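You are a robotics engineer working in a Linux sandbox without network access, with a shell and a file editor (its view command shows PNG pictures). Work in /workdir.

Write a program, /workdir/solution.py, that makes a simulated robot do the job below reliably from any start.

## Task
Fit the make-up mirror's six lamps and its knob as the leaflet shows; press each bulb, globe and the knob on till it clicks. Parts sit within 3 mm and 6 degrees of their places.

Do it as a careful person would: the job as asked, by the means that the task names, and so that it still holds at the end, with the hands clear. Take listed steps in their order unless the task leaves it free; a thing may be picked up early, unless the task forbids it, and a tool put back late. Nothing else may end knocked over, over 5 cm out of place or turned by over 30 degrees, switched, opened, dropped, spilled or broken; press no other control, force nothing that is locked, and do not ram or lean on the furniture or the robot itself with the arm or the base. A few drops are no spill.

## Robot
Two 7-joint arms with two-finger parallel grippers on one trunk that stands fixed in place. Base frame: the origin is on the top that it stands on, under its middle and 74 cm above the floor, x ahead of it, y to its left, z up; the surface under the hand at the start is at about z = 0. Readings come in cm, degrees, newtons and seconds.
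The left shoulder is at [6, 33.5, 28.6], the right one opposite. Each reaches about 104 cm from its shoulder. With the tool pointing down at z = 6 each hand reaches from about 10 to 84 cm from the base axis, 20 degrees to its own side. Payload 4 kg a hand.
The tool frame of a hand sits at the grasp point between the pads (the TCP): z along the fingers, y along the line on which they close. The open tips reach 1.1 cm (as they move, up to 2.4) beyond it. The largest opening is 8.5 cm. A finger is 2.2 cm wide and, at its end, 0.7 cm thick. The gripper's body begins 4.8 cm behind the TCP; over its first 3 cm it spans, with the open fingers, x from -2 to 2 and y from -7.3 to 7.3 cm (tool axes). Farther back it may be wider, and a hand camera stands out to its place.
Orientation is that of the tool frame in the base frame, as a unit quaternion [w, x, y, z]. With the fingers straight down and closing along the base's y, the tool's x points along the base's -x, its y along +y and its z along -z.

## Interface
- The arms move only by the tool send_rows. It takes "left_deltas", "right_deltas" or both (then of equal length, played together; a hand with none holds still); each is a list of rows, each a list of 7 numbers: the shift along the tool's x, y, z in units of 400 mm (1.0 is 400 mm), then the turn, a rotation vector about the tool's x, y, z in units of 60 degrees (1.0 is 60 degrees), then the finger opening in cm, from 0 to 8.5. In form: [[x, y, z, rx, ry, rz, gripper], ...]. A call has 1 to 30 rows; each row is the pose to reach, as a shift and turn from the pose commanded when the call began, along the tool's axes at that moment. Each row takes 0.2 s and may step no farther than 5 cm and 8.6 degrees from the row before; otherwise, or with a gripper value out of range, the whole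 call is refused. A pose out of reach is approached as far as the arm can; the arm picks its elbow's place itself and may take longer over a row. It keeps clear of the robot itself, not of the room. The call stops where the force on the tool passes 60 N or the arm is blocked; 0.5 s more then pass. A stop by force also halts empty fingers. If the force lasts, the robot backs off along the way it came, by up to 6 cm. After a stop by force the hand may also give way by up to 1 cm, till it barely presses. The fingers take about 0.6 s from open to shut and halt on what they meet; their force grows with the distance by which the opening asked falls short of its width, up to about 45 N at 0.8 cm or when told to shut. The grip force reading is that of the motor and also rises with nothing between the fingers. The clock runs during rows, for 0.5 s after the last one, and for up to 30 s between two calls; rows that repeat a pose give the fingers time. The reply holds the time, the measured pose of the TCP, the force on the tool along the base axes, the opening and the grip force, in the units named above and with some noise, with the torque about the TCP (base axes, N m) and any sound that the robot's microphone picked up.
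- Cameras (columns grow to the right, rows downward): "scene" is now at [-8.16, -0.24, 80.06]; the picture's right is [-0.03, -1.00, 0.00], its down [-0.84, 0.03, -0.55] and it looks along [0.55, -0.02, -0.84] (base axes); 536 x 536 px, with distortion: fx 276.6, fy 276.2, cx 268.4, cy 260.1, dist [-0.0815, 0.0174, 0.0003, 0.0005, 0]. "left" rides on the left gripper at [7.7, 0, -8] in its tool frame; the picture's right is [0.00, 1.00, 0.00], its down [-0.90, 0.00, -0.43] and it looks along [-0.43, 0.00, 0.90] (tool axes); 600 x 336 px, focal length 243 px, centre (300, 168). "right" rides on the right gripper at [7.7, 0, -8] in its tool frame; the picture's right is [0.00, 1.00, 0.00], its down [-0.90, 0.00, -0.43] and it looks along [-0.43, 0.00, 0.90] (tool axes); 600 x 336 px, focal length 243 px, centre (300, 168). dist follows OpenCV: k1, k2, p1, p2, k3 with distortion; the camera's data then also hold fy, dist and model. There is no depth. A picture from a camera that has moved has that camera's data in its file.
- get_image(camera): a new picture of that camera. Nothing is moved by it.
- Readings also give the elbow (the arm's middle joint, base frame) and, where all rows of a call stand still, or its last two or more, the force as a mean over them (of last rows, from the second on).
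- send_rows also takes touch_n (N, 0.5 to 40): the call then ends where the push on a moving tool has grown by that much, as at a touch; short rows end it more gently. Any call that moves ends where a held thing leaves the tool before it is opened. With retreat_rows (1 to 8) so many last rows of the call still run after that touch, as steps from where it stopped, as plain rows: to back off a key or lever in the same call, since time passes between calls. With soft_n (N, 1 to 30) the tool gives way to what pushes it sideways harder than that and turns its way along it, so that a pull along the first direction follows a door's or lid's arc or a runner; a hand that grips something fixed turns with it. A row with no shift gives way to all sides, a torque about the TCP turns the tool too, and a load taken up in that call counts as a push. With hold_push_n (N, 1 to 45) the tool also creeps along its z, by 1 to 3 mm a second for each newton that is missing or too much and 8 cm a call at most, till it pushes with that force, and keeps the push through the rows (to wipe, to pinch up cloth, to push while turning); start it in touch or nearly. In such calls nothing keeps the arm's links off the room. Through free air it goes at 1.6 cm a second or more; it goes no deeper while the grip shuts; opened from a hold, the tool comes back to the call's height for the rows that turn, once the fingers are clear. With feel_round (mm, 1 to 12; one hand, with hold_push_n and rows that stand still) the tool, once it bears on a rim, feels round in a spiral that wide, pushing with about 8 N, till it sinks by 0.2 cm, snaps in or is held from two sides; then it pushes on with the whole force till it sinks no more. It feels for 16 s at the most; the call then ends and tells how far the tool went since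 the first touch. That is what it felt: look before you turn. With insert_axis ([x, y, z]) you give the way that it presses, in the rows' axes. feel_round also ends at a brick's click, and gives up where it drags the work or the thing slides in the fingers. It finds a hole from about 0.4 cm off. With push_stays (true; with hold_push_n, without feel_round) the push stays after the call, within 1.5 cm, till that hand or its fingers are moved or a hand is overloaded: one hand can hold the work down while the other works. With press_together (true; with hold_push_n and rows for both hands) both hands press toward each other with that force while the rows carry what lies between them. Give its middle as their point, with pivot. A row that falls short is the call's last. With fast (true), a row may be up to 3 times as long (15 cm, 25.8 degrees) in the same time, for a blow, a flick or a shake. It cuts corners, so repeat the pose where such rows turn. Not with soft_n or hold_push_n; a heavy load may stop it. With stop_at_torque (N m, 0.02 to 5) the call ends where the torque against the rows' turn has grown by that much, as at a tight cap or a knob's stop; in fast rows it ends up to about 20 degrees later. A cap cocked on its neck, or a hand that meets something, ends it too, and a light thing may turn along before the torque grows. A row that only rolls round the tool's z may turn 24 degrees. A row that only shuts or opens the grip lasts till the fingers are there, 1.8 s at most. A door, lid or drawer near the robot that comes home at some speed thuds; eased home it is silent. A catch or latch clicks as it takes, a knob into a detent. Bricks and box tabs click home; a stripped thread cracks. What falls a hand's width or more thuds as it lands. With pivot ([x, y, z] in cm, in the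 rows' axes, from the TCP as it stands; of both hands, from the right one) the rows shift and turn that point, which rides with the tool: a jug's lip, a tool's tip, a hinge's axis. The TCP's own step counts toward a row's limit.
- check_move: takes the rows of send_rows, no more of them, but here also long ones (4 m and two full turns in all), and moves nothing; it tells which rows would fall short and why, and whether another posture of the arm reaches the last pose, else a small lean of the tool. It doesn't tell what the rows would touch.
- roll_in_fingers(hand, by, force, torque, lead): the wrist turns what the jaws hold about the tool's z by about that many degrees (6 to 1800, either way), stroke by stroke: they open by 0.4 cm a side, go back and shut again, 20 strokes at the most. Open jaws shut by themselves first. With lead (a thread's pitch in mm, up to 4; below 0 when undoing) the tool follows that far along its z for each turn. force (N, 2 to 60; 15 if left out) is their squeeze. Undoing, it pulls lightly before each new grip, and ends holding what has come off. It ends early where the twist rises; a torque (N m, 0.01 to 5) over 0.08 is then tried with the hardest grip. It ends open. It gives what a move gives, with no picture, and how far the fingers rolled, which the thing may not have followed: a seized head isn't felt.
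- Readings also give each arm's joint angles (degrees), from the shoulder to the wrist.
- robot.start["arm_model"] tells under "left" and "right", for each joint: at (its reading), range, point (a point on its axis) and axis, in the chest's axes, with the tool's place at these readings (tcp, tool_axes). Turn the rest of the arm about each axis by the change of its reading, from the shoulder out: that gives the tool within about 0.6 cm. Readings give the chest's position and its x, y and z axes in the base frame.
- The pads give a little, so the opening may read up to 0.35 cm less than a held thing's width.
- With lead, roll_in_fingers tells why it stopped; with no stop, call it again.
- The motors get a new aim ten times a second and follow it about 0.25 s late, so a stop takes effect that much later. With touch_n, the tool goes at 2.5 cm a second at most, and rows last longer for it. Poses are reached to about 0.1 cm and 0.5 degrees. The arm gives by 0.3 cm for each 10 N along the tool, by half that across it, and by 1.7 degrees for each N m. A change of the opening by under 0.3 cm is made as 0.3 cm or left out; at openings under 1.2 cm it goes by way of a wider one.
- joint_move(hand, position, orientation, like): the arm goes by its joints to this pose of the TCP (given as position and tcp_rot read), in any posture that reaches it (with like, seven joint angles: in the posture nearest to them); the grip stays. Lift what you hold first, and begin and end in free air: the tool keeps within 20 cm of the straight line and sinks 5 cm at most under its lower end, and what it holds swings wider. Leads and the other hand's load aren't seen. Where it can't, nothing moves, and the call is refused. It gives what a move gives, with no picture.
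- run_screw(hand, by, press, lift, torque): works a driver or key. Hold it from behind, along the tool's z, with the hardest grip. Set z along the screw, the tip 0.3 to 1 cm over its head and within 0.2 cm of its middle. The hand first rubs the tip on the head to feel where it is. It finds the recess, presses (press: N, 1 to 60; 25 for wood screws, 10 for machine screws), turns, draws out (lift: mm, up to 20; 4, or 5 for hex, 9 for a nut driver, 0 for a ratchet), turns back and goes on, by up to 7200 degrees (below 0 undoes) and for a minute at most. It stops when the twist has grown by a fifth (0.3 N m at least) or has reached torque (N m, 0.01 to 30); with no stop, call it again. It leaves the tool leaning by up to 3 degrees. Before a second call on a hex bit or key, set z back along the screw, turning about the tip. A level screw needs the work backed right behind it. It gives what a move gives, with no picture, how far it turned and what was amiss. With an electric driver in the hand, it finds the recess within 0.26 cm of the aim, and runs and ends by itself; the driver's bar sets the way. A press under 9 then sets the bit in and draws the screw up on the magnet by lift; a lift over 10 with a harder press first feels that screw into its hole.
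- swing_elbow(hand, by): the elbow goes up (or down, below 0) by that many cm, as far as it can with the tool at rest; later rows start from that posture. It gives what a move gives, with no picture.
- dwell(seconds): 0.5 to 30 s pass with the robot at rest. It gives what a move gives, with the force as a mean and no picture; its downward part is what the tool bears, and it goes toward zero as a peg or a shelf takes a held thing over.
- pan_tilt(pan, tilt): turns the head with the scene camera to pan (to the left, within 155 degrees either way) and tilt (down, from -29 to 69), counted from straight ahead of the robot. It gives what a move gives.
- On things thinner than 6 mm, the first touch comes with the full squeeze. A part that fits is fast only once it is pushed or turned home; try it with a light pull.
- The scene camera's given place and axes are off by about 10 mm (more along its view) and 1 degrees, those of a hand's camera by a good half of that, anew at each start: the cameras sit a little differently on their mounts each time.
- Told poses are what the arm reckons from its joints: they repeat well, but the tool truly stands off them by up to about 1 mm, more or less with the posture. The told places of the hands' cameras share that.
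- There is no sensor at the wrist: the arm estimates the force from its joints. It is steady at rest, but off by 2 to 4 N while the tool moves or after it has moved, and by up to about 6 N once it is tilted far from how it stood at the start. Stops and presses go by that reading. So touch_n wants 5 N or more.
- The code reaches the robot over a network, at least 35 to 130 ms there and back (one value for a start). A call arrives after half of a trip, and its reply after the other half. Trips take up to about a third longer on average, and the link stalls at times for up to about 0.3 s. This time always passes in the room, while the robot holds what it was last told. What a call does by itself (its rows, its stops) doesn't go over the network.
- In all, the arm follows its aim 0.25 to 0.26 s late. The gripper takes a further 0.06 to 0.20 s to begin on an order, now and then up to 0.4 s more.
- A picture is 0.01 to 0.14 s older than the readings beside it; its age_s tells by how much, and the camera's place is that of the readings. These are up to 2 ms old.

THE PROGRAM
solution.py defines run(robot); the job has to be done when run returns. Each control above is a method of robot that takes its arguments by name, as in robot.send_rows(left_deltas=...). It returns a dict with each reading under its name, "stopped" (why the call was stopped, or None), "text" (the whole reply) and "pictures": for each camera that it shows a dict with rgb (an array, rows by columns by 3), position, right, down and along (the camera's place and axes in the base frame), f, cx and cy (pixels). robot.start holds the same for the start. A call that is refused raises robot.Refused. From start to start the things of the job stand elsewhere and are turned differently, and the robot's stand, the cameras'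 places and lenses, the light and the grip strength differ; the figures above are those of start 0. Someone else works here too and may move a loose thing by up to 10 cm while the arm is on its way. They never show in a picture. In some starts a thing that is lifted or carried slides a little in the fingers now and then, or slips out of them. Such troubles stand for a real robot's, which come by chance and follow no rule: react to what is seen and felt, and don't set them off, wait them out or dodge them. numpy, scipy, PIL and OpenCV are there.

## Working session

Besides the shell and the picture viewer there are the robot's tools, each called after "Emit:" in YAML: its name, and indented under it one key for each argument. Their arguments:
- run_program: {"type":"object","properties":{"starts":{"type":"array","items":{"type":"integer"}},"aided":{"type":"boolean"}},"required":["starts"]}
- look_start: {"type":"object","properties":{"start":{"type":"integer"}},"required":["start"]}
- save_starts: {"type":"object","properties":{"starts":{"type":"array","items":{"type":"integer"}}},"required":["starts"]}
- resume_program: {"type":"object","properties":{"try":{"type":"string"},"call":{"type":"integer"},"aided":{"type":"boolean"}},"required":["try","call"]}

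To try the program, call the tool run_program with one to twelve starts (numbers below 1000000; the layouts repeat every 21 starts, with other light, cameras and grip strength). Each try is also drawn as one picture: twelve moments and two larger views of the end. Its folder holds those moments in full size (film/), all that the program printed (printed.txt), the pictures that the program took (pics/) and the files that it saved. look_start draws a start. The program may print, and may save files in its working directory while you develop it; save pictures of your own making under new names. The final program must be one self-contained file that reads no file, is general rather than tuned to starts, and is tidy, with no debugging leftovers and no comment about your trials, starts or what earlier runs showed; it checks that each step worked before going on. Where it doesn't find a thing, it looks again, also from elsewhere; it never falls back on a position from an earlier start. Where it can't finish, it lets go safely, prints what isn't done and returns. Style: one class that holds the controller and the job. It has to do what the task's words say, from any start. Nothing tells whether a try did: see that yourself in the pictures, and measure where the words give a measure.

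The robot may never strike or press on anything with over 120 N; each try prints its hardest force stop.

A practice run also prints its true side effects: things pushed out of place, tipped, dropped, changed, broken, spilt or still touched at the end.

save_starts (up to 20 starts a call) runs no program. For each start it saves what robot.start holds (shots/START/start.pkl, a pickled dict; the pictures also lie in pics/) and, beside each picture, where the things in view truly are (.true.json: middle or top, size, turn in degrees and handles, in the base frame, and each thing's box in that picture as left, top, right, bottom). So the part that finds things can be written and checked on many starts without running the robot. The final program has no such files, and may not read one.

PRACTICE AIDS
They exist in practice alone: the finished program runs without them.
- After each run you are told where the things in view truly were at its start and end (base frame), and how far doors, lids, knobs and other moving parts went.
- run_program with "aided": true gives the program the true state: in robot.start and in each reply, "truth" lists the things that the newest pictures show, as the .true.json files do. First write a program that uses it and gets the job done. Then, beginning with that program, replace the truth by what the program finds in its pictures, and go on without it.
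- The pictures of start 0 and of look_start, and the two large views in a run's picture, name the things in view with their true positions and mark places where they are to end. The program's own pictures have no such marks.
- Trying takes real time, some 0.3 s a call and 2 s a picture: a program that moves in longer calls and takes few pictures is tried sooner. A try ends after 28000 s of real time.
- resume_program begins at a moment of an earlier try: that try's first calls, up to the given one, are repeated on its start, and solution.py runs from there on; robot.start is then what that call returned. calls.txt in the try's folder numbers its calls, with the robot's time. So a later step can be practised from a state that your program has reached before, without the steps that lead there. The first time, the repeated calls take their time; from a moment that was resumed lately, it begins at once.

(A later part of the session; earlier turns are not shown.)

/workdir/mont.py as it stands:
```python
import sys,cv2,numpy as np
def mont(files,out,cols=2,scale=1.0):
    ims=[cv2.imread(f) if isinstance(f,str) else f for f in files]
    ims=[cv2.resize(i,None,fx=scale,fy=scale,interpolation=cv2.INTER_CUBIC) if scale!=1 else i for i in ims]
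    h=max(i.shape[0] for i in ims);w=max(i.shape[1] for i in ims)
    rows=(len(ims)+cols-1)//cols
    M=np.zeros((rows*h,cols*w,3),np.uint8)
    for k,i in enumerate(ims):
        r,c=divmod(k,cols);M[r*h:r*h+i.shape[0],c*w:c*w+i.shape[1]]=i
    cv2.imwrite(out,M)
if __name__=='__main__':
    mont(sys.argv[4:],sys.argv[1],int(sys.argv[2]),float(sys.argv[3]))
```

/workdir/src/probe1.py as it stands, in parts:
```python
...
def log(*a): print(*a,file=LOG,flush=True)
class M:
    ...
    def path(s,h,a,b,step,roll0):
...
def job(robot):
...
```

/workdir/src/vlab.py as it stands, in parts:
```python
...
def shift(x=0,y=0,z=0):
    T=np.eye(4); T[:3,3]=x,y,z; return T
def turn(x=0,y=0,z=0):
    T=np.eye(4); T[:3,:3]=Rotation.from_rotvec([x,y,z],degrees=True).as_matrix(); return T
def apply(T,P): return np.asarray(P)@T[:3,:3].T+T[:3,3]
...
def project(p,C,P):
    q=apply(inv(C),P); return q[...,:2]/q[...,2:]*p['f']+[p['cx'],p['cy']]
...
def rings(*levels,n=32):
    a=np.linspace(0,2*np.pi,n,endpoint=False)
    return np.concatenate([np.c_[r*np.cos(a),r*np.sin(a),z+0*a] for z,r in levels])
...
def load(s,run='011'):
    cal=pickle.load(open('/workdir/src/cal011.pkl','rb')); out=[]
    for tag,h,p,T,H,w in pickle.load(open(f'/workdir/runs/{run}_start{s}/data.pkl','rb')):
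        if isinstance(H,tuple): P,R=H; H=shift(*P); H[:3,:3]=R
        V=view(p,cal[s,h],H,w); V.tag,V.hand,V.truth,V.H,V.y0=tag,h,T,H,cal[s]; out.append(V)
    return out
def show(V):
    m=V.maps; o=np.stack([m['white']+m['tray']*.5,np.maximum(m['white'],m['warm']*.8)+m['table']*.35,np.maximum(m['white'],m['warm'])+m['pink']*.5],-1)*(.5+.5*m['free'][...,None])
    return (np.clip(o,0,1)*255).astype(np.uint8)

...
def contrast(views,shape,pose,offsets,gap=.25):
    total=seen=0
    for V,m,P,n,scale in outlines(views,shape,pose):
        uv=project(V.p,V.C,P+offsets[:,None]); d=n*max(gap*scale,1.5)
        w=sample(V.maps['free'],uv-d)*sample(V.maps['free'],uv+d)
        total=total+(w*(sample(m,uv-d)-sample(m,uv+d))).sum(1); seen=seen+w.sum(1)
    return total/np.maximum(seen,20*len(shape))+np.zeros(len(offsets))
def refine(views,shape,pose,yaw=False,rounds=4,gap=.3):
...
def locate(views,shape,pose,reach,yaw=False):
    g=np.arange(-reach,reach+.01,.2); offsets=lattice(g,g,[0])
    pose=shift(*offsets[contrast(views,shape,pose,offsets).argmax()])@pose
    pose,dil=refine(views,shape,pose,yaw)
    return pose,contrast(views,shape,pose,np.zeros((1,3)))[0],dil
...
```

View /workdir/v/a.png

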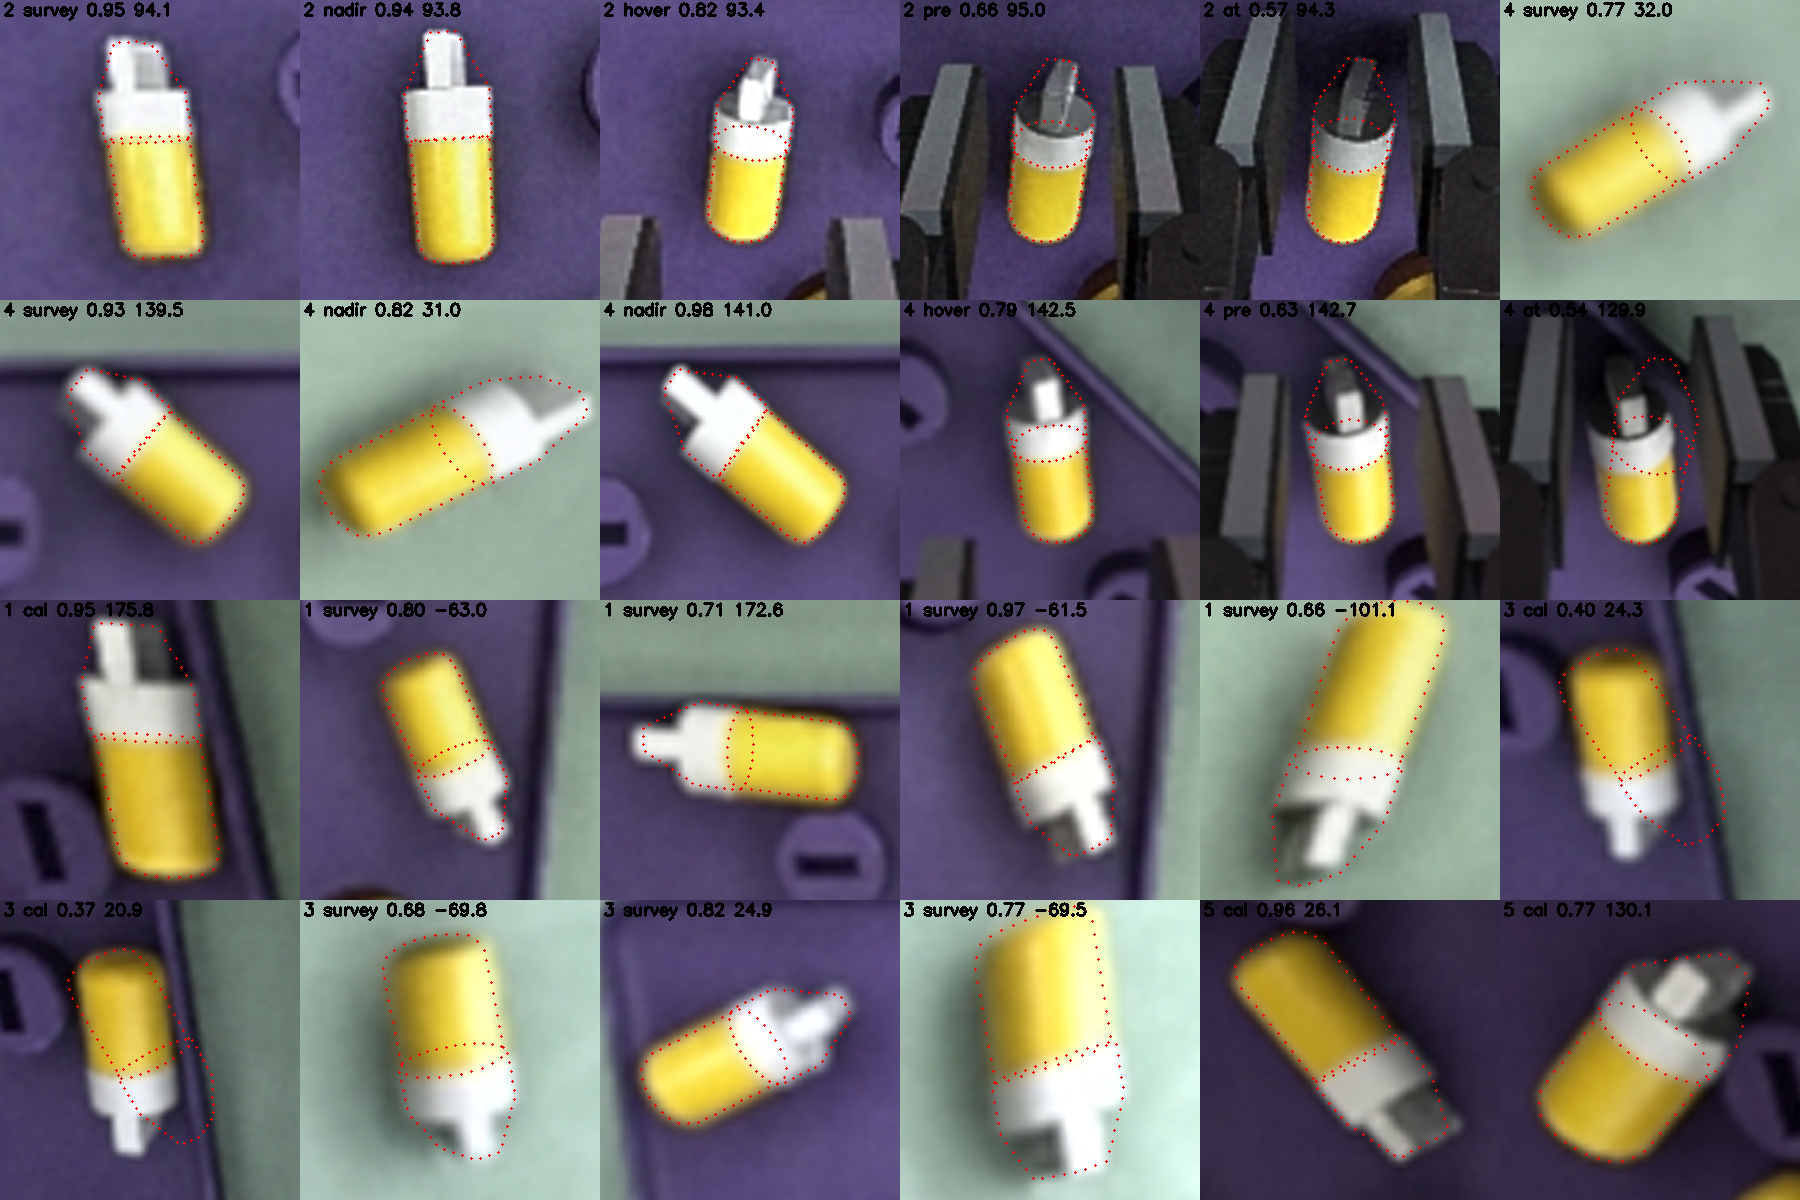

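```bash
cd /workdir && python3 - <<'E'
import sys,time; sys.path.insert(0,'/workdir/src')
from vlab import *
from mont import mont
def tray(h,hx=15,hy=10.5,r=1.): 
    c=rings((0,r),(h,r),n=16); return [('tray',1,0,np.concatenate([c+[sx*(hx-r),sy*(hy-r),0] for sx in (1,-1) for sy in (1,-1)]))]
rows=[];ims=[]
for s in (1,2,3,5,7):
    A=load(s); TT={t['name']:t for V in A for t in V.truth}
    print(s,A[0].y0,{k:(t['centre'],t['yaw']) for k,t in TT.items() if k.split()[-1] in('tray','leaflet','frame')})
    for h,nm in (('left','purple tray'),('right','teal tray')):
        vs=[V for V in A if V.hand==h and V.tag in('survey','cal')]
        T0=shift(47,A[0].y0+(32.5 if h=='left' else -32.5))
        out=[]
        for hh in (.6,.8,1.,1.2,1.4):
            P,sc,dil=locate(vs,tray(hh),T0,3,True); P,dil=refine(vs,tray(hh),P,True,6)
            out.append(contrast(vs,tray(hh),P,np.zeros((1,3)),gap=.05)[0])
            if hh==1: print('  ',nm,P[:2,3],np.degrees(np.arctan2(P[1,0],P[0,0])).round(1),round(sc,2),round(dil,2))
        print('     ',np.round(out,3))
    if s in(1,3) and 'mirror leaflet' in TT:
        t=TT['mirror leaflet']; L=shift(*t['centre'][:2])@turn(z=t['yaw']-90)
        for V in [A[0],A[5],A[8],A[13],A[2],A[10]]:
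            im=V.p['rgb'][:,:,::-1].copy()
            for xt,col in ((-9.65,(0,0,255)),(-5,(255,0,0)),(0,(0,160,0))):
                for y in (-21,21):
                    Q=apply(L,np.linspace([9.65,y,0.2],[xt,y,26.5],60))
                    for q in project(V.p,V.C,Q[apply(inv(V.C),Q)[:,2]>1]): cv2.circle(im,tuple(np.round(q).clip(-999,999).astype(int)),1,col,-1)
            for q in project(V.p,V.C,apply(L,np.linspace([9.65,-21,0],[9.65,21,0],40))): cv2.circle(im,tuple(np.round(q).clip(-999,999).astype(int)),1,(0,0,255),-1)
            ims.append(im)
mont(ims,'v/a.png',3)
E
```

```text
1 -6.0 {'mirror frame': ([47.0, -6.0, 2.6], 90.0), 'mirror leaflet': ([17.0, 1.9, 13.3], 93.0), 'teal tray': ([47.0, -38.5, 0.8], 90.0), 'purple tray': ([47.0, 26.5, 0.8], 90.0)}
   purple tray [46.99 26.66] 0.0 0.7 -1.39
      [0.66 0.68 0.5  0.27 0.19]
   teal tray [ 47.01 -38.6 ] -0.1 0.78 -1.09
      [0.62 0.69 0.6  0.43 0.3 ]
2 -6.0 {'mirror frame': ([47.0, -6.0, 2.6], 90.0), 'mirror leaflet': ([17.5, -3.4, 13.3], 92.0), 'teal tray': ([47.0, -38.5, 0.8], 90.0), 'purple tray': ([47.0, 26.5, 0.8], 90.0)}
   purple tray [47.04 26.63] 0.0 0.67 -1.38
      [0.64 0.68 0.48 0.28 0.19]
   teal tray [ 47.01 -38.61] -0.1 0.68 -1.1
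      [0.62 0.65 0.55 0.4  0.28]
3 -6.0 {'mirror frame': ([47.0, -6.0, 2.6], 90.0), 'mirror leaflet': ([16.7, -3.4, 13.3], 88.0), 'teal tray': ([47.0, -38.5, 0.8], 90.0), 'purple tray': ([47.0, 26.5, 0.8], 90.0)}
   purple tray [46.99 26.58] -0.0 0.52 -1.6
      [0.61 0.56 0.35 0.18 0.13]
   teal tray [ 46.99 -38.61] -0.1 0.77 -1.15
      [0.58 0.69 0.59 0.4  0.27]
5 -1.0 {'mirror frame': ([47.0, -1.0, 2.6], 90.0), 'mirror leaflet': ([15.9, -0.9, 13.3], 91.0), 'teal tray': ([46.9, -33.6, 0.8], 89.0), 'purple tray': ([47.0, 31.5, 0.8], 90.0)}
   purple tray [46.9  31.66] 0.1 0.62 -1.52
      [0.68 0.66 0.43 0.22 0.14]
   teal tray [ 46.9  -33.76] -0.7 0.72 -1.05
      [0.5  0.63 0.58 0.41 0.27]
7 -6.0 {'mirror frame': ([47.0, -6.0, 2.6], 90.0), 'mirror leaflet': ([16.0, -3.4, 13.3], 91.0), 'teal tray': ([47.7, -39.0, 0.8], 90.0), 'purple tray': ([47.0, 26.5, 0.8], 90.0)}
   purple tray [47.   26.62] 0.1 0.65 -1.36
      [0.64 0.63 0.49 0.29 0.2 ]
   teal tray [ 47.67 -39.17] 0.1 0.71 -1.08
      [0.52 0.61 0.58 0.44 0.27]
```

View /workdir/v/a.png

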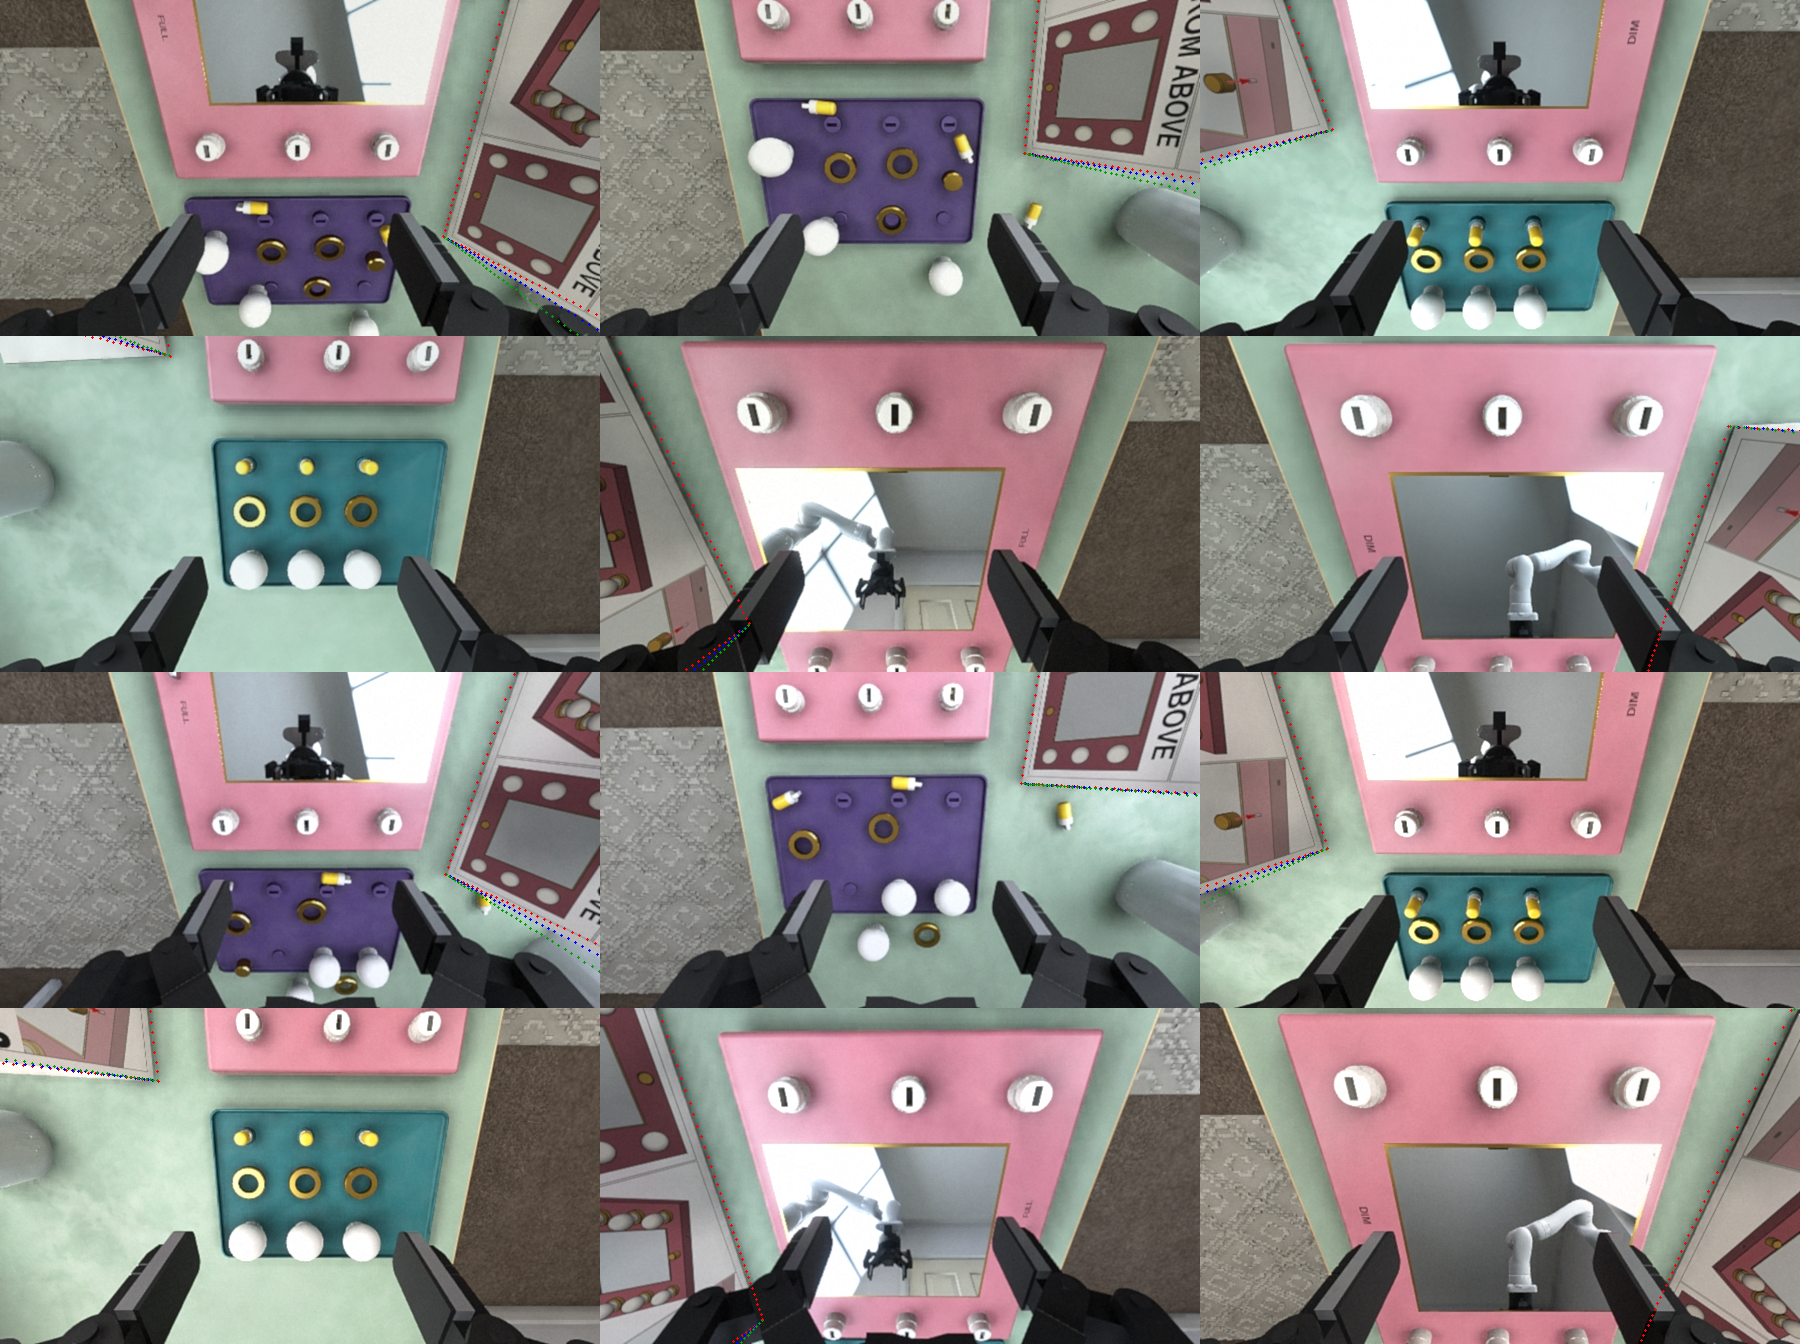

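Create /workdir/src/core.py:
```python
"""Fits the six lamps and the knob of the make-up mirror, in the leaflet's order.

Lengths are in cm and angles in degrees. Poses are 4 x 4 matrices in the base frame. A part's
frame lies in the middle of its foot, with z along its axis and x along a bulb's blade.
"""
from itertools import product
from types import SimpleNamespace as Record

import cv2
import numpy as np
from numpy.linalg import inv, norm
from scipy import ndimage
from scipy.optimize import least_squares, linear_sum_assignment
from scipy.spatial.transform import Rotation


# ---------------------------------------------------------------- geometry

def shift(x=0.0, y=0.0, z=0.0):
    pose = np.eye(4)
    pose[:3, 3] = x, y, z
    return pose


def turn(x=0.0, y=0.0, z=0.0):
    """The turn by a rotation vector."""
    pose = np.eye(4)
    pose[:3, :3] = Rotation.from_rotvec([x, y, z], degrees=True).as_matrix()
    return pose


def downward(x, y, z, yaw):
    """A tool pose with the fingers straight down."""
    return shift(x, y, z) @ turn(z=yaw) @ turn(y=180)


def rotation_vector(pose):
    return Rotation.from_matrix(pose[:3, :3]).as_rotvec(degrees=True)


def apply(pose, points):
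    return np.asarray(points) @ pose[:3, :3].T + pose[:3, 3]


def unit(vector):
    return vector / max(norm(vector), 1e-9)


def lattice(xs, ys, zs):
    return np.array(list(product(xs, ys, zs)), float)


def rings(*levels):
    """Points of a solid of revolution, given as (height, radius) pairs."""
    angle = np.linspace(0, 2 * np.pi, 36, endpoint=False)
    return np.concatenate([np.c_[r * np.cos(angle), r * np.sin(angle), z + 0 * angle] for z, r in levels])


def solid(top, half_x=0.0, half_y=0.0, radius=0.0, dome=0.0):
    """An obstacle: a column under the pose `top`, its plan a rounded rectangle."""
    return inv(top), half_x, half_y, radius, dome


def distance(points, solids):
    """How far each point is from the nearest obstacle; below zero inside one."""
    def corner(a, b):
        return np.hypot(np.maximum(a, 0), np.maximum(b, 0)) + np.minimum(np.maximum(a, b), 0)

    nearest = np.full(points.shape[:-1], np.inf)
    for frame, half_x, half_y, radius, dome in solids:
        local = apply(frame, points)
        beside = corner(abs(local[..., 0]) - half_x, abs(local[..., 1]) - half_y) - radius
        nearest = np.minimum(nearest, corner(beside, local[..., 2]) - dome)
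    return nearest


# ---------------------------------------------------------------- the robot and the things of the job

SIDE = {'left': 1, 'right': -1}
OTHER = {'left': 'right', 'right': 'left'}
UP = np.array([0.0, 0.0, 1.0])

# holds: heights of the fingertips over the foot. entry, home: the foot's height over the table
# where the part meets its seat and where it is fitted.
KINDS = {
    'collar': Record(height=1.0, radius=2.2, holds=(0.22, 0.6), entry=5.2, home=3.2),
    'bulb': Record(height=3.9, radius=0.78, holds=(1.85,), entry=5.2, home=4.3),
    'globe': Record(height=5.45, radius=2.4, holds=(2.1,), entry=5.2, home=4.2),
    'knob': Record(height=1.8, radius=1.3, holds=(0.3, 0.7), entry=4.4, home=3.2),
}
BLADE_LENGTH, BLADE_WIDTH, BLADE_THICKNESS = 0.9, 1.2, 0.45
FRAME_TOP, SOCKET_TOP, TRAY_FLOOR, TRAY_RIM = 3.2, 5.2, 0.5, 1.0
SOCKETS = lattice([-9, 0, 9], [13.7, -13.7], [0])
SPINDLE = np.array([11.55, 0, 0])

# What a thing looks like: convex pieces as (colour, +1 or -1 for a hole, depth of a wall, points).
GLASS = ('yellow', 1, 0, rings((1.7, 0.75), (3.6, 0.75), (3.85, 0.65), (3.95, 0.45)))
BALL = rings(*[(3.1 + 2.4 * np.sin(a), 2.4 * np.cos(a)) for a in np.radians(np.arange(-50, 90, 8))])
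SHAPES = {
    'collar': [('brass', 1, 0.85, rings((0.9, 2.2), (1.05, 2.05))), ('brass', -1, 0.85, rings((0.9, 1.36)))],
    'bulb': [GLASS],
    'globe': [('white', 1, 0, BALL)],
    'knob': [('brass', 1, 0, rings((0.1, 1.3), (1.7, 1.3), (1.85, 1.15)))],
    'lying bulb': [GLASS, ('white', 1, 0, np.r_[rings((0.9, 0.8), (1.7, 0.8)),
                                                lattice([-0.5, 0.5], [-0.22, 0.22], [0])])],
    'mirror': [('pink', 1, 0, lattice([-14, 14], [-18, 18], [0, FRAME_TOP]))],
    'tray': [('tray', 1, 0, np.concatenate([rings((0.3, 0.9), (TRAY_RIM, 0.9)) + corner
                                            for corner in lattice([-14, 14], [-9.5, 9.5], [0])]))],
    'leaflet corner': [('table', -1, 0, np.r_[lattice([0, -6], [-5, 5], [0]), lattice([-6], [-5, 5], [8.2])])],
}
# For a first guess from above: the height that shows, the radius and the width of its ring or spot.
SPOTS = {'collar': (1.0, 1.8, 0.4), 'bulb': (3.4, 0, 0.6), 'globe': (3.1, 0, 1.6), 'knob': (1.5, 0, 0.9),
         'lying bulb': (0.8, 0, 0.6)}


def fingertip(opening):
    """How far the fingertips reach beyond the TCP."""
    return float(np.interp(opening, [0, 1.6, 4.4, 6.5, 8.5], [2.38, 2.42, 2.17, 1.75, 1.06]))


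def finger_pieces(opening):
    """Points on the convex pieces of both fingers, in the tool frame."""
    tip, half = fingertip(opening), opening / 2
    pad = lattice(np.linspace(-1.1, 1.1, 5), [half, half + 0.38, half + 0.75], [tip, tip - 1.8, tip - 3.6])
    joint = lattice([-1.4, 0, 1.4], [half, half + 1.5], [tip - 3.7])
    bend = lattice([-1.4, 0, 1.4], [half + 3.2], [tip - 4.5])
    knuckle = lattice([-2, 0, 2], np.linspace(half + 0.5, 6.9, 4), [-5.3])
    return [piece * [1, side, 1] for piece in (pad, np.r_[joint, bend], np.r_[bend, knuckle]) for side in (1, -1)]


def hand_points(opening):
    """Points on the fingers, the camera and the wrist, in the tool frame."""
    wrist = rings((-8, 4), (-13, 5), (-19, 5), (-25, 5.5), (-31, 6))[::3]
    return np.concatenate(finger_pieces(opening) + [lattice([5.5, 7.7, 10], [-2, 0, 2], [-6.5]), wrist])


def part_solid(kind, pose):
    spec = KINDS[kind]
    if pose[2, 2] < 0.7:
        middle = apply(pose, UP * spec.height / 2)
        heading = np.degrees(np.arctan2(pose[1, 2], pose[0, 2]))
        return solid(shift(*middle + UP * spec.radius) @ turn(z=heading), spec.height / 2, spec.radius)
    if kind == 'globe':
        return solid(pose @ shift(z=spec.height - spec.radius), dome=spec.radius)
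    return solid(pose @ shift(z=spec.height), radius=spec.radius)


def envelope(kind):
    spec = KINDS[kind]
    return BALL if kind == 'globe' else rings((0, spec.radius), (spec.height, spec.radius))


# ---------------------------------------------------------------- pictures

def colour_maps(rgb):
    """For each colour of the job a map from 0 to 1, white-balanced on the table."""
    def ramp(value, low, high):
        return np.clip((value - low) / (high - low), 0, 1)

    image = cv2.GaussianBlur(rgb.astype(np.float32), (0, 0), 0.7) + 8
    chroma, light = np.log(image[..., ::2] / image[..., 1:2]), image.max(2)
    cast = chroma - np.float32([-0.12, -0.10])
    table = (norm(cast, axis=2) < 0.09) & (chroma.sum(2) < -0.12) & (light > 90) & (light < 240)
    if table.mean() > 0.03:
        chroma -= np.median(cast[table], axis=0)
    red, blue = chroma[..., 0], chroma[..., 1]
    green, tint, lit = -(red + blue) / 2, abs(red - blue) / 2, ramp(light, 50, 80)
    yellow = ramp(-blue, 0.22, 0.5) * ramp(red, -0.25, -0.1)
    glint = ramp(image[..., :2].min(2), 235, 255) * ramp(red, -0.06, -0.03)
    return {
        'yellow': yellow,
        'brass': np.maximum(yellow, glint),
        'white': ramp(abs(green), 0.09, 0.03) * ramp(tint, 0.14, 0.07) * lit,
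        'table': ramp(green, 0.03, 0.08) * ramp(tint, 0.12, 0.06) * lit,
        'tray': np.maximum(ramp(blue, 0.1, 0.35), ramp(-red, 0.2, 0.45) * ramp(blue, -0.2, -0.1)),
        'pink': ramp(red, 0.08, 0.22) * ramp(abs(blue - 0.09), 0.2, 0.12),
    }


def project(view, points, camera=None):
    local = apply(inv(view.camera if camera is None else camera), points)
    return local[..., :2] / np.maximum(local[..., 2:], 0.5) * view.focal + view.centre


def sample(image, pixels):
    return cv2.remap(image, pixels.astype(np.float32), None, cv2.INTER_LINEAR)


def hide(view, points):
    """Leaves what lies behind these points out of all further matching."""
    points = points[apply(inv(view.camera), points)[:, 2] > 1]
    if len(points):
        hull = cv2.convexHull(project(view, points).round().astype(np.int32))
        cv2.fillConvexPoly(view.free, hull, 0)
        cv2.polylines(view.free, [hull], True, 0, 3)


def find_slots(view):
    """The pixels of dark spots that have white all around them."""
    grey = view.rgb.min(2).astype(np.float32)
    filled = cv2.morphologyEx(grey, cv2.MORPH_CLOSE, cv2.getStructuringElement(cv2.MORPH_ELLIPSE, (17, 17)))
    labels, _ = ndimage.label(np.pad(((grey < 0.7 * filled) & (filled > 100))[4:-4, 4:-4], 4))
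    slots = []
    for label, box in enumerate(ndimage.find_objects(labels), 1):
        box = tuple(slice(span.start - 4, span.stop + 4) for span in box)
        spot = labels[box] == label
        if not 8 <= spot.sum() <= 600:
            continue
        wide = ndimage.binary_dilation(spot, iterations=2)
        rim = view.rgb[box][ndimage.binary_dilation(wide) & ~wide] + 1.0
        white = np.median(rim.min(1))
        if np.percentile(rim.min(1) / rim.max(1), 25) > 0.78 and np.percentile(rim.min(1), 15) > 0.65 * white:
            depth = (white - grey[box]) / max(white - grey[box][spot].min(), 1)
            row, column = ndimage.center_of_mass(np.clip(depth / 0.7 - 0.15, 0, 1) * wide + 1e-6)
            slots.append([column + box[1].start, row + box[0].start])
    return np.reshape(slots, (-1, 2))


def on_level(view, pixels, height):
    """The points at this height that the pixels show."""
    rays = np.c_[(pixels - view.centre) / view.focal, np.ones(len(pixels))] @ view.camera[:3, :3].T
    return view.camera[:3, 3] + rays * (height - view.camera[2, 3]) / rays[:, 2:]


def outlines(views, shape, pose):
    """Per view and piece: its map, 40 points on the outline, their normals and the pixels per cm."""
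    for view, (colour, sign, wall, points) in product(views, shape):
        points = apply(pose, points)
        depth = apply(inv(view.camera), points)[:, 2]
        if depth.min() < 2:
            continue
        pixels = project(view, points)
        hull = cv2.convexHull(pixels.astype(np.float32), returnPoints=False)[:, 0]
        hull = np.r_[hull, hull[0]]
        edges = np.diff(pixels[hull], axis=0)
        lengths = norm(edges, axis=1)
        at = np.interp((np.arange(40) + 0.5) / 40 * lengths.sum(), np.r_[0, lengths.cumsum()], range(len(hull)))
        k = at.astype(int)
        points = points[hull[k]] + (at - k)[:, None] * (points[hull[k + 1]] - points[hull[k]])
        normals = sign * edges[k, ::-1] * [1, -1] / lengths[k, None]
        shown_wall = ((project(view, points - wall * pose[:3, 2]) - project(view, points)) * normals).sum(1)
        clean = shown_wall < 1
        yield view, view.maps[colour], points[clean], normals[clean], view.focal / depth.mean()


def contrast(views, shape, pose, offsets, gap):
    """For each offset of the pose: how well the colour ends at the outline, up to 1."""
    total, seen = np.zeros(len(offsets)), np.zeros(len(offsets))
    for view, colour, points, normals, scale in outlines(views, shape, pose):
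        pixels, step = project(view, points + offsets[:, None]), normals * max(gap * scale, 1.5)
        free = sample(view.free, pixels - step) * sample(view.free, pixels + step)
        total += (free * (sample(colour, pixels - step) - sample(colour, pixels + step))).sum(1)
        seen += free.sum(1)
    return total / np.maximum(seen, 20 * len(shape))


def refine(views, shape, pose, turning, gap):
    """One robust least-squares step that brings the outline onto the colour's edge."""
    slopes, misses, weights = [np.zeros((0, 4))], [np.zeros(0)], [np.zeros(0)]
    for view, colour, points, normals, scale in outlines(views, shape, pose):
        pixels, along = project(view, points), np.linspace(-1, 1, 13) * max(1.2 * gap * scale, 3)
        lines = pixels + along[:, None, None] * normals
        fall = np.clip(-np.diff(sample(colour, lines), axis=0), 0, 1) * sample(view.free, lines).min(0)
        misses.append((along[1:] + along[:-1]) / 2 @ fall ** 2 / ((fall ** 2).sum(0) + 1e-9))
        weights.append(np.minimum(fall.sum(0), 1) ** 2)
        moves = np.eye(3)[0], np.eye(3)[1], np.cross(UP, points - pose[:3, 3]) * np.radians(10) * turning
        effects = [((project(view, points + move / 100) - pixels) * normals).sum(1) * 100 for move in moves]
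        slopes.append(np.stack(effects + [np.ones(len(points))], axis=1))
    slopes, misses, weights = map(np.concatenate, (slopes, misses, weights))
    trust = weights
    for _ in range(4):
        step = np.linalg.solve(slopes.T * trust @ slopes + np.diag([5, 5, 1, 1]), slopes.T * trust @ misses)
        trust = weights / (1 + ((slopes @ step - misses) / (3 * gap)) ** 2)
    return shift(*pose[:3, 3] + [step[0], step[1], 0]) @ turn(z=10 * step[2]) @ shift(*-pose[:3, 3]) @ pose


def locate(views, name, poses, reach, gap=0.25):
    """The best level shift of one of the poses within reach, and its contrast."""
    shape, steps = SHAPES[name], np.linspace(-reach, reach, 2 * int(np.ceil(reach / gap)) + 1)
    offsets = lattice(steps, steps, [0])
    scores = [contrast(views, shape, pose, offsets, gap) - 0.02 * norm(offsets, axis=1) / reach for pose in poses]
    which, where = np.unravel_index(np.argmax(scores), np.shape(scores))
    pose = shift(*offsets[where]) @ poses[which]
    for _ in range(4):
        pose = refine(views, shape, pose, name not in KINDS, gap)
    return pose, contrast(views, shape, pose, np.zeros((1, 3)), gap)[0]


def find_spots(views, name, floor):
    """Points of a grid on the floor, a quarter of a cm apart, where such a part may stand."""
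    height, radius, width = SPOTS[name]
    total = seen = 0
    for view in views:
        pixels = project(view, floor + UP * height)
        free = sample(view.free, pixels)
        total, seen = total + free * sample(view.maps[SHAPES[name][0][0]], pixels), seen + free
    span = np.hypot(*np.mgrid[-20:21, -20:21]) / 4
    middle, around = np.exp(-((span - radius) / width) ** 2), np.exp(-(span / (radius + 2.5 * width)) ** 2)
    match = cv2.filter2D(total / np.maximum(seen, 1), -1, middle / middle.sum() - 0.7 * around / around.sum())
    peaks = (match == ndimage.maximum_filter(match, 5)) & (match > 0.18)
    return floor[peaks][np.argsort(-match[peaks])[:25]]


# ---------------------------------------------------------------- the controller and the job

class MirrorFitter:
    """Drives both arms through the job. A step that goes wrong raises RuntimeError."""

    def __init__(self, robot):
        self.robot = robot
        self.reading = robot.start
        self.aim = {hand: self.tool(hand) for hand in SIDE}
        self.opening = {hand: 8.5 for hand in SIDE}
        self.mount = {hand: np.eye(4) for hand in SIDE}
        self.held = {hand: None for hand in SIDE}
        self.clicks = 0
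        self.mirror = None
        self.trays = {}
        self.leaflet = {}
        self.parts = []
        self.fitted = {kind: set() for kind in KINDS}
        self.chance = np.random.default_rng(0)

    # ------------------------------------------------------------ arms

    def tool(self, hand):
        w, x, y, z = self.reading[hand + '_tcp_rot']
        pose = shift(*self.reading[hand + '_position'])
        pose[:3, :3] = Rotation.from_quat([x, y, z, w]).as_matrix()
        return pose

    def width(self, hand):
        return self.reading[hand + '_gripper_width']

    def force(self, hand):
        return np.array(self.reading[hand + '_wrist_force'])

    def shoulder(self, hand):
        return np.add(self.robot.start['arm_model'][hand]['point'][1], self.robot.start['chest position'])

    def posture(self, hand, pose):
        """With the elbow up: the stretch from shoulder to wrist, the wrist's bend and its roll."""
        model = self.robot.start['arm_model'][hand]
        joints, axes, tool = np.array(model['point']), np.array(model['axis']), np.array(model['tool_axes'])
        upper, fore = norm(joints[3] - joints[1]), norm(joints[5] - joints[3])
        span = pose[:3, 3] - norm(model['tcp'] - joints[5]) * pose[:3, 2] - self.shoulder(hand)
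        stretch, out = norm(span), unit(span)
        along = (upper ** 2 - fore ** 2 + stretch ** 2) / (2 * stretch)
        forearm = unit(span - along * out - np.sqrt(max(upper ** 2 - along ** 2, 0)) * unit(UP - out[2] * out))
        hinge = np.cross(forearm, pose[:3, 2]) @ pose[:3, :2]
        roll = np.degrees(np.arctan2(*hinge) - np.arctan2(*tool[:2] @ axes[5])) + self.roll(hand, model['at'])
        return stretch, np.degrees(np.arccos(forearm @ pose[:3, 2])), (roll + 180) % 360 - 180

    def roll(self, hand, joint_angles):
        """The last joint's angle, counted about the tool's z."""
        model = self.robot.start['arm_model'][hand]
        return joint_angles[6] * np.sign(np.dot(model['axis'][6], model['tool_axes'][2]))

    def strain(self, hand, pose):
        """0 for an easy pose, rising toward the arm's limits, and infinite past them."""
        stretch, bend, roll = self.posture(hand, pose)
        near = np.array([(stretch - 65) / 6.5, (32 - stretch) / 6, (28 - bend) / 14, (bend - 95) / 15,
                         (abs(roll) - 135) / 28]).clip(0)
        return np.inf if near.max() > 1 else 4 * near @ near

    def send(self, hand, poses, **options):
        """Plays one row per pose. Tells whether they all ran."""
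        start, rows = self.aim[hand], []
        for pose in poses:
            delta = inv(start) @ pose
            rows.append([*map(float, np.r_[delta[:3, 3] / 40, rotation_vector(delta) / 60, self.opening[hand]])])
        self.reading = self.robot.send_rows(**{hand + '_deltas': rows}, **options)
        self.clicks += self.reading['text'].count('snap')
        self.aim[hand] = poses[-1]
        if self.reading['stopped'] and 'touch_n' in options:
            way = unit(poses[-1][:3, 3] - start[:3, 3])
            self.aim[hand] = shift(*way * (way @ (self.tool(hand) - start)[:3, 3])) @ start
        elif self.reading['stopped'] or 'feel_round' in options:
            self.aim[hand] = self.tool(hand)
        part = self.held[hand]
        if part and self.width(hand) < part.width - min(0.35, part.width / 2):
            self.held[hand] = None
            raise RuntimeError(f'the {part.kind} slipped out of the {hand} hand')
        return not self.reading['stopped']

    def line(self, hand, start, goal, roll, step):
        """Poses on a straight way, turning the way round that the wrist's range allows."""
        tilt = np.degrees(np.arccos(np.clip(start[:3, 2] @ goal[:3, 2], -1, 1)))
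        swing = tilt * unit(np.cross(start[:3, 2], goal[:3, 2]))
        twist = rotation_vector(inv(turn(*swing) @ start) @ goal)[2]
        if abs(twist) > 2:
            twist += 360 * round((self.posture(hand, goal)[2] - roll - twist) / 360)
        way = (goal - start)[:3, 3]
        count = int(np.ceil(max(norm(way) / step, np.hypot(twist, tilt) / 8, 1)))
        poses = [turn(*swing * k / count) @ start @ turn(z=twist * k / count) for k in range(1, count + 1)]
        for k, pose in enumerate(poses, 1):
            pose[:3, 3] = start[:3, 3] + way * k / count
        return poses, roll + twist

    def move(self, hand, *goals):
        """Goes through free air by way of the goals, and makes sure that the last is reached."""
        for _ in range(3):
            poses, start = [], self.aim[hand]
            roll = self.roll(hand, self.reading[hand + '_joint angles'])
            for goal in goals:
                leg, roll = self.line(hand, start, goal, roll, 4.0)
                poses, start = poses + poses[-1:] + leg, goal
            for first in range(0, len(poses), 20):
                if not self.send(hand, poses[first:first + 20]):
                    raise RuntimeError(f'the {hand} arm was stopped: {self.reading["stopped"]}')
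            miss = inv(start) @ self.tool(hand)
            if norm(miss[:3, 3]) < 0.3 and norm(rotation_vector(miss)) < 1.5:
                self.aim[hand] = start @ shift(*0.3 * miss[:3, 3]) @ turn(*0.3 * rotation_vector(miss))
                return
            self.aim[hand], goals = self.tool(hand), goals[-1:]
        raise RuntimeError(f'the {hand} arm fell short of its goal')

    def feel(self, hand, goal, step=0.5, touch=7):
        """Goes slowly toward the goal. Tells whether it touched something on the way."""
        poses, _ = self.line(hand, self.aim[hand], goal, 0, step)
        for first in range(0, len(poses), 30):
            if not self.send(hand, poses[first:first + 30], touch_n=touch):
                return True
        return False

    def grip(self, hand, opening):
        self.opening[hand] = opening
        self.send(hand, [self.aim[hand]] * 2)

    def let_go(self, hand):
        part, self.held[hand] = self.held[hand], None
        self.grip(hand, part.width + 1.3)

    def raised(self, hand, pose):
        """The pose, lifted until the hand and what it holds pass over everything."""
        tallest = max([6.0] + [KINDS[kind].home + KINDS[kind].height for kind in KINDS if self.fitted[kind]])
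        points, part = hand_points(self.opening[hand]), self.held[hand]
        if part:
            points = np.r_[points, apply(part.grip, envelope(part.kind))]
        return shift(z=max(0, tallest + 1.3 - apply(pose, points)[:, 2].min())) @ pose

    def travel(self, hand, goal, opening=None):
        """Goes up, over and to the raised goal; beside the leaflet it only slides along x."""
        if opening is not None:
            self.opening[hand] = opening
        start, goal = self.raised(hand, self.aim[hand]), self.raised(hand, goal)
        out, back = (shift(max(0, 35 - pose[0, 3])) @ pose for pose in (start, goal))
        stops = [start, out, back] if norm((goal - start)[:2, 3]) > 3 or norm(goal - start) > 3 else [start]
        self.move(hand, *[a for a, b in zip(stops, stops[1:] + [goal]) if norm(a - b) > 0.01], goal)

    def park(self, hand):
        """Takes the hand out of the other's way, with the elbow up."""
        place = downward(44, 48 * SIDE[hand], 24, 90 * SIDE[hand])
        if norm(self.aim[hand] - place) > 1:
            self.travel(hand, place)
            if abs(self.reading[hand + '_joint angles'][2]) > 25:
                self.reading = self.robot.swing_elbow(hand=hand, by=25)

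    # ------------------------------------------------------------ finding things

    def look(self, hand):
        picture = self.robot.get_image(camera=hand)['pictures'][hand]
        told = shift(*picture['position'])
        told[:3, :3] = Rotation.from_matrix(np.c_[picture['right'], picture['down'], picture['along']]).as_matrix()
        view = Record(rgb=picture['rgb'], maps=colour_maps(picture['rgb']), told=told, camera=told @ self.mount[hand],
                      focal=picture['f'], centre=np.array([picture['cx'], picture['cy']]),
                      free=np.ones(picture['rgb'].shape[:2], np.float32))
        for piece in finger_pieces(self.width(hand)):
            hide(view, apply(self.tool(hand), piece))
        if self.held[hand]:
            hide(view, apply(self.tool(hand) @ self.held[hand].grip, envelope(self.held[hand].kind)))
        return view

    def look_from(self, hand, x, y, z, yaw, tilt=0):
        """Takes a picture from a place in the mirror's frame; y and yaw count toward the hand's side."""
        self.travel(hand, self.mirror @ downward(x, y * SIDE[hand], z, yaw * SIDE[hand]) @ turn(y=tilt))
        return self.look(hand)

    def find_mirror(self, hand):
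        """Finds the pink frame in front of the robot, from more places if need be."""
        views = []
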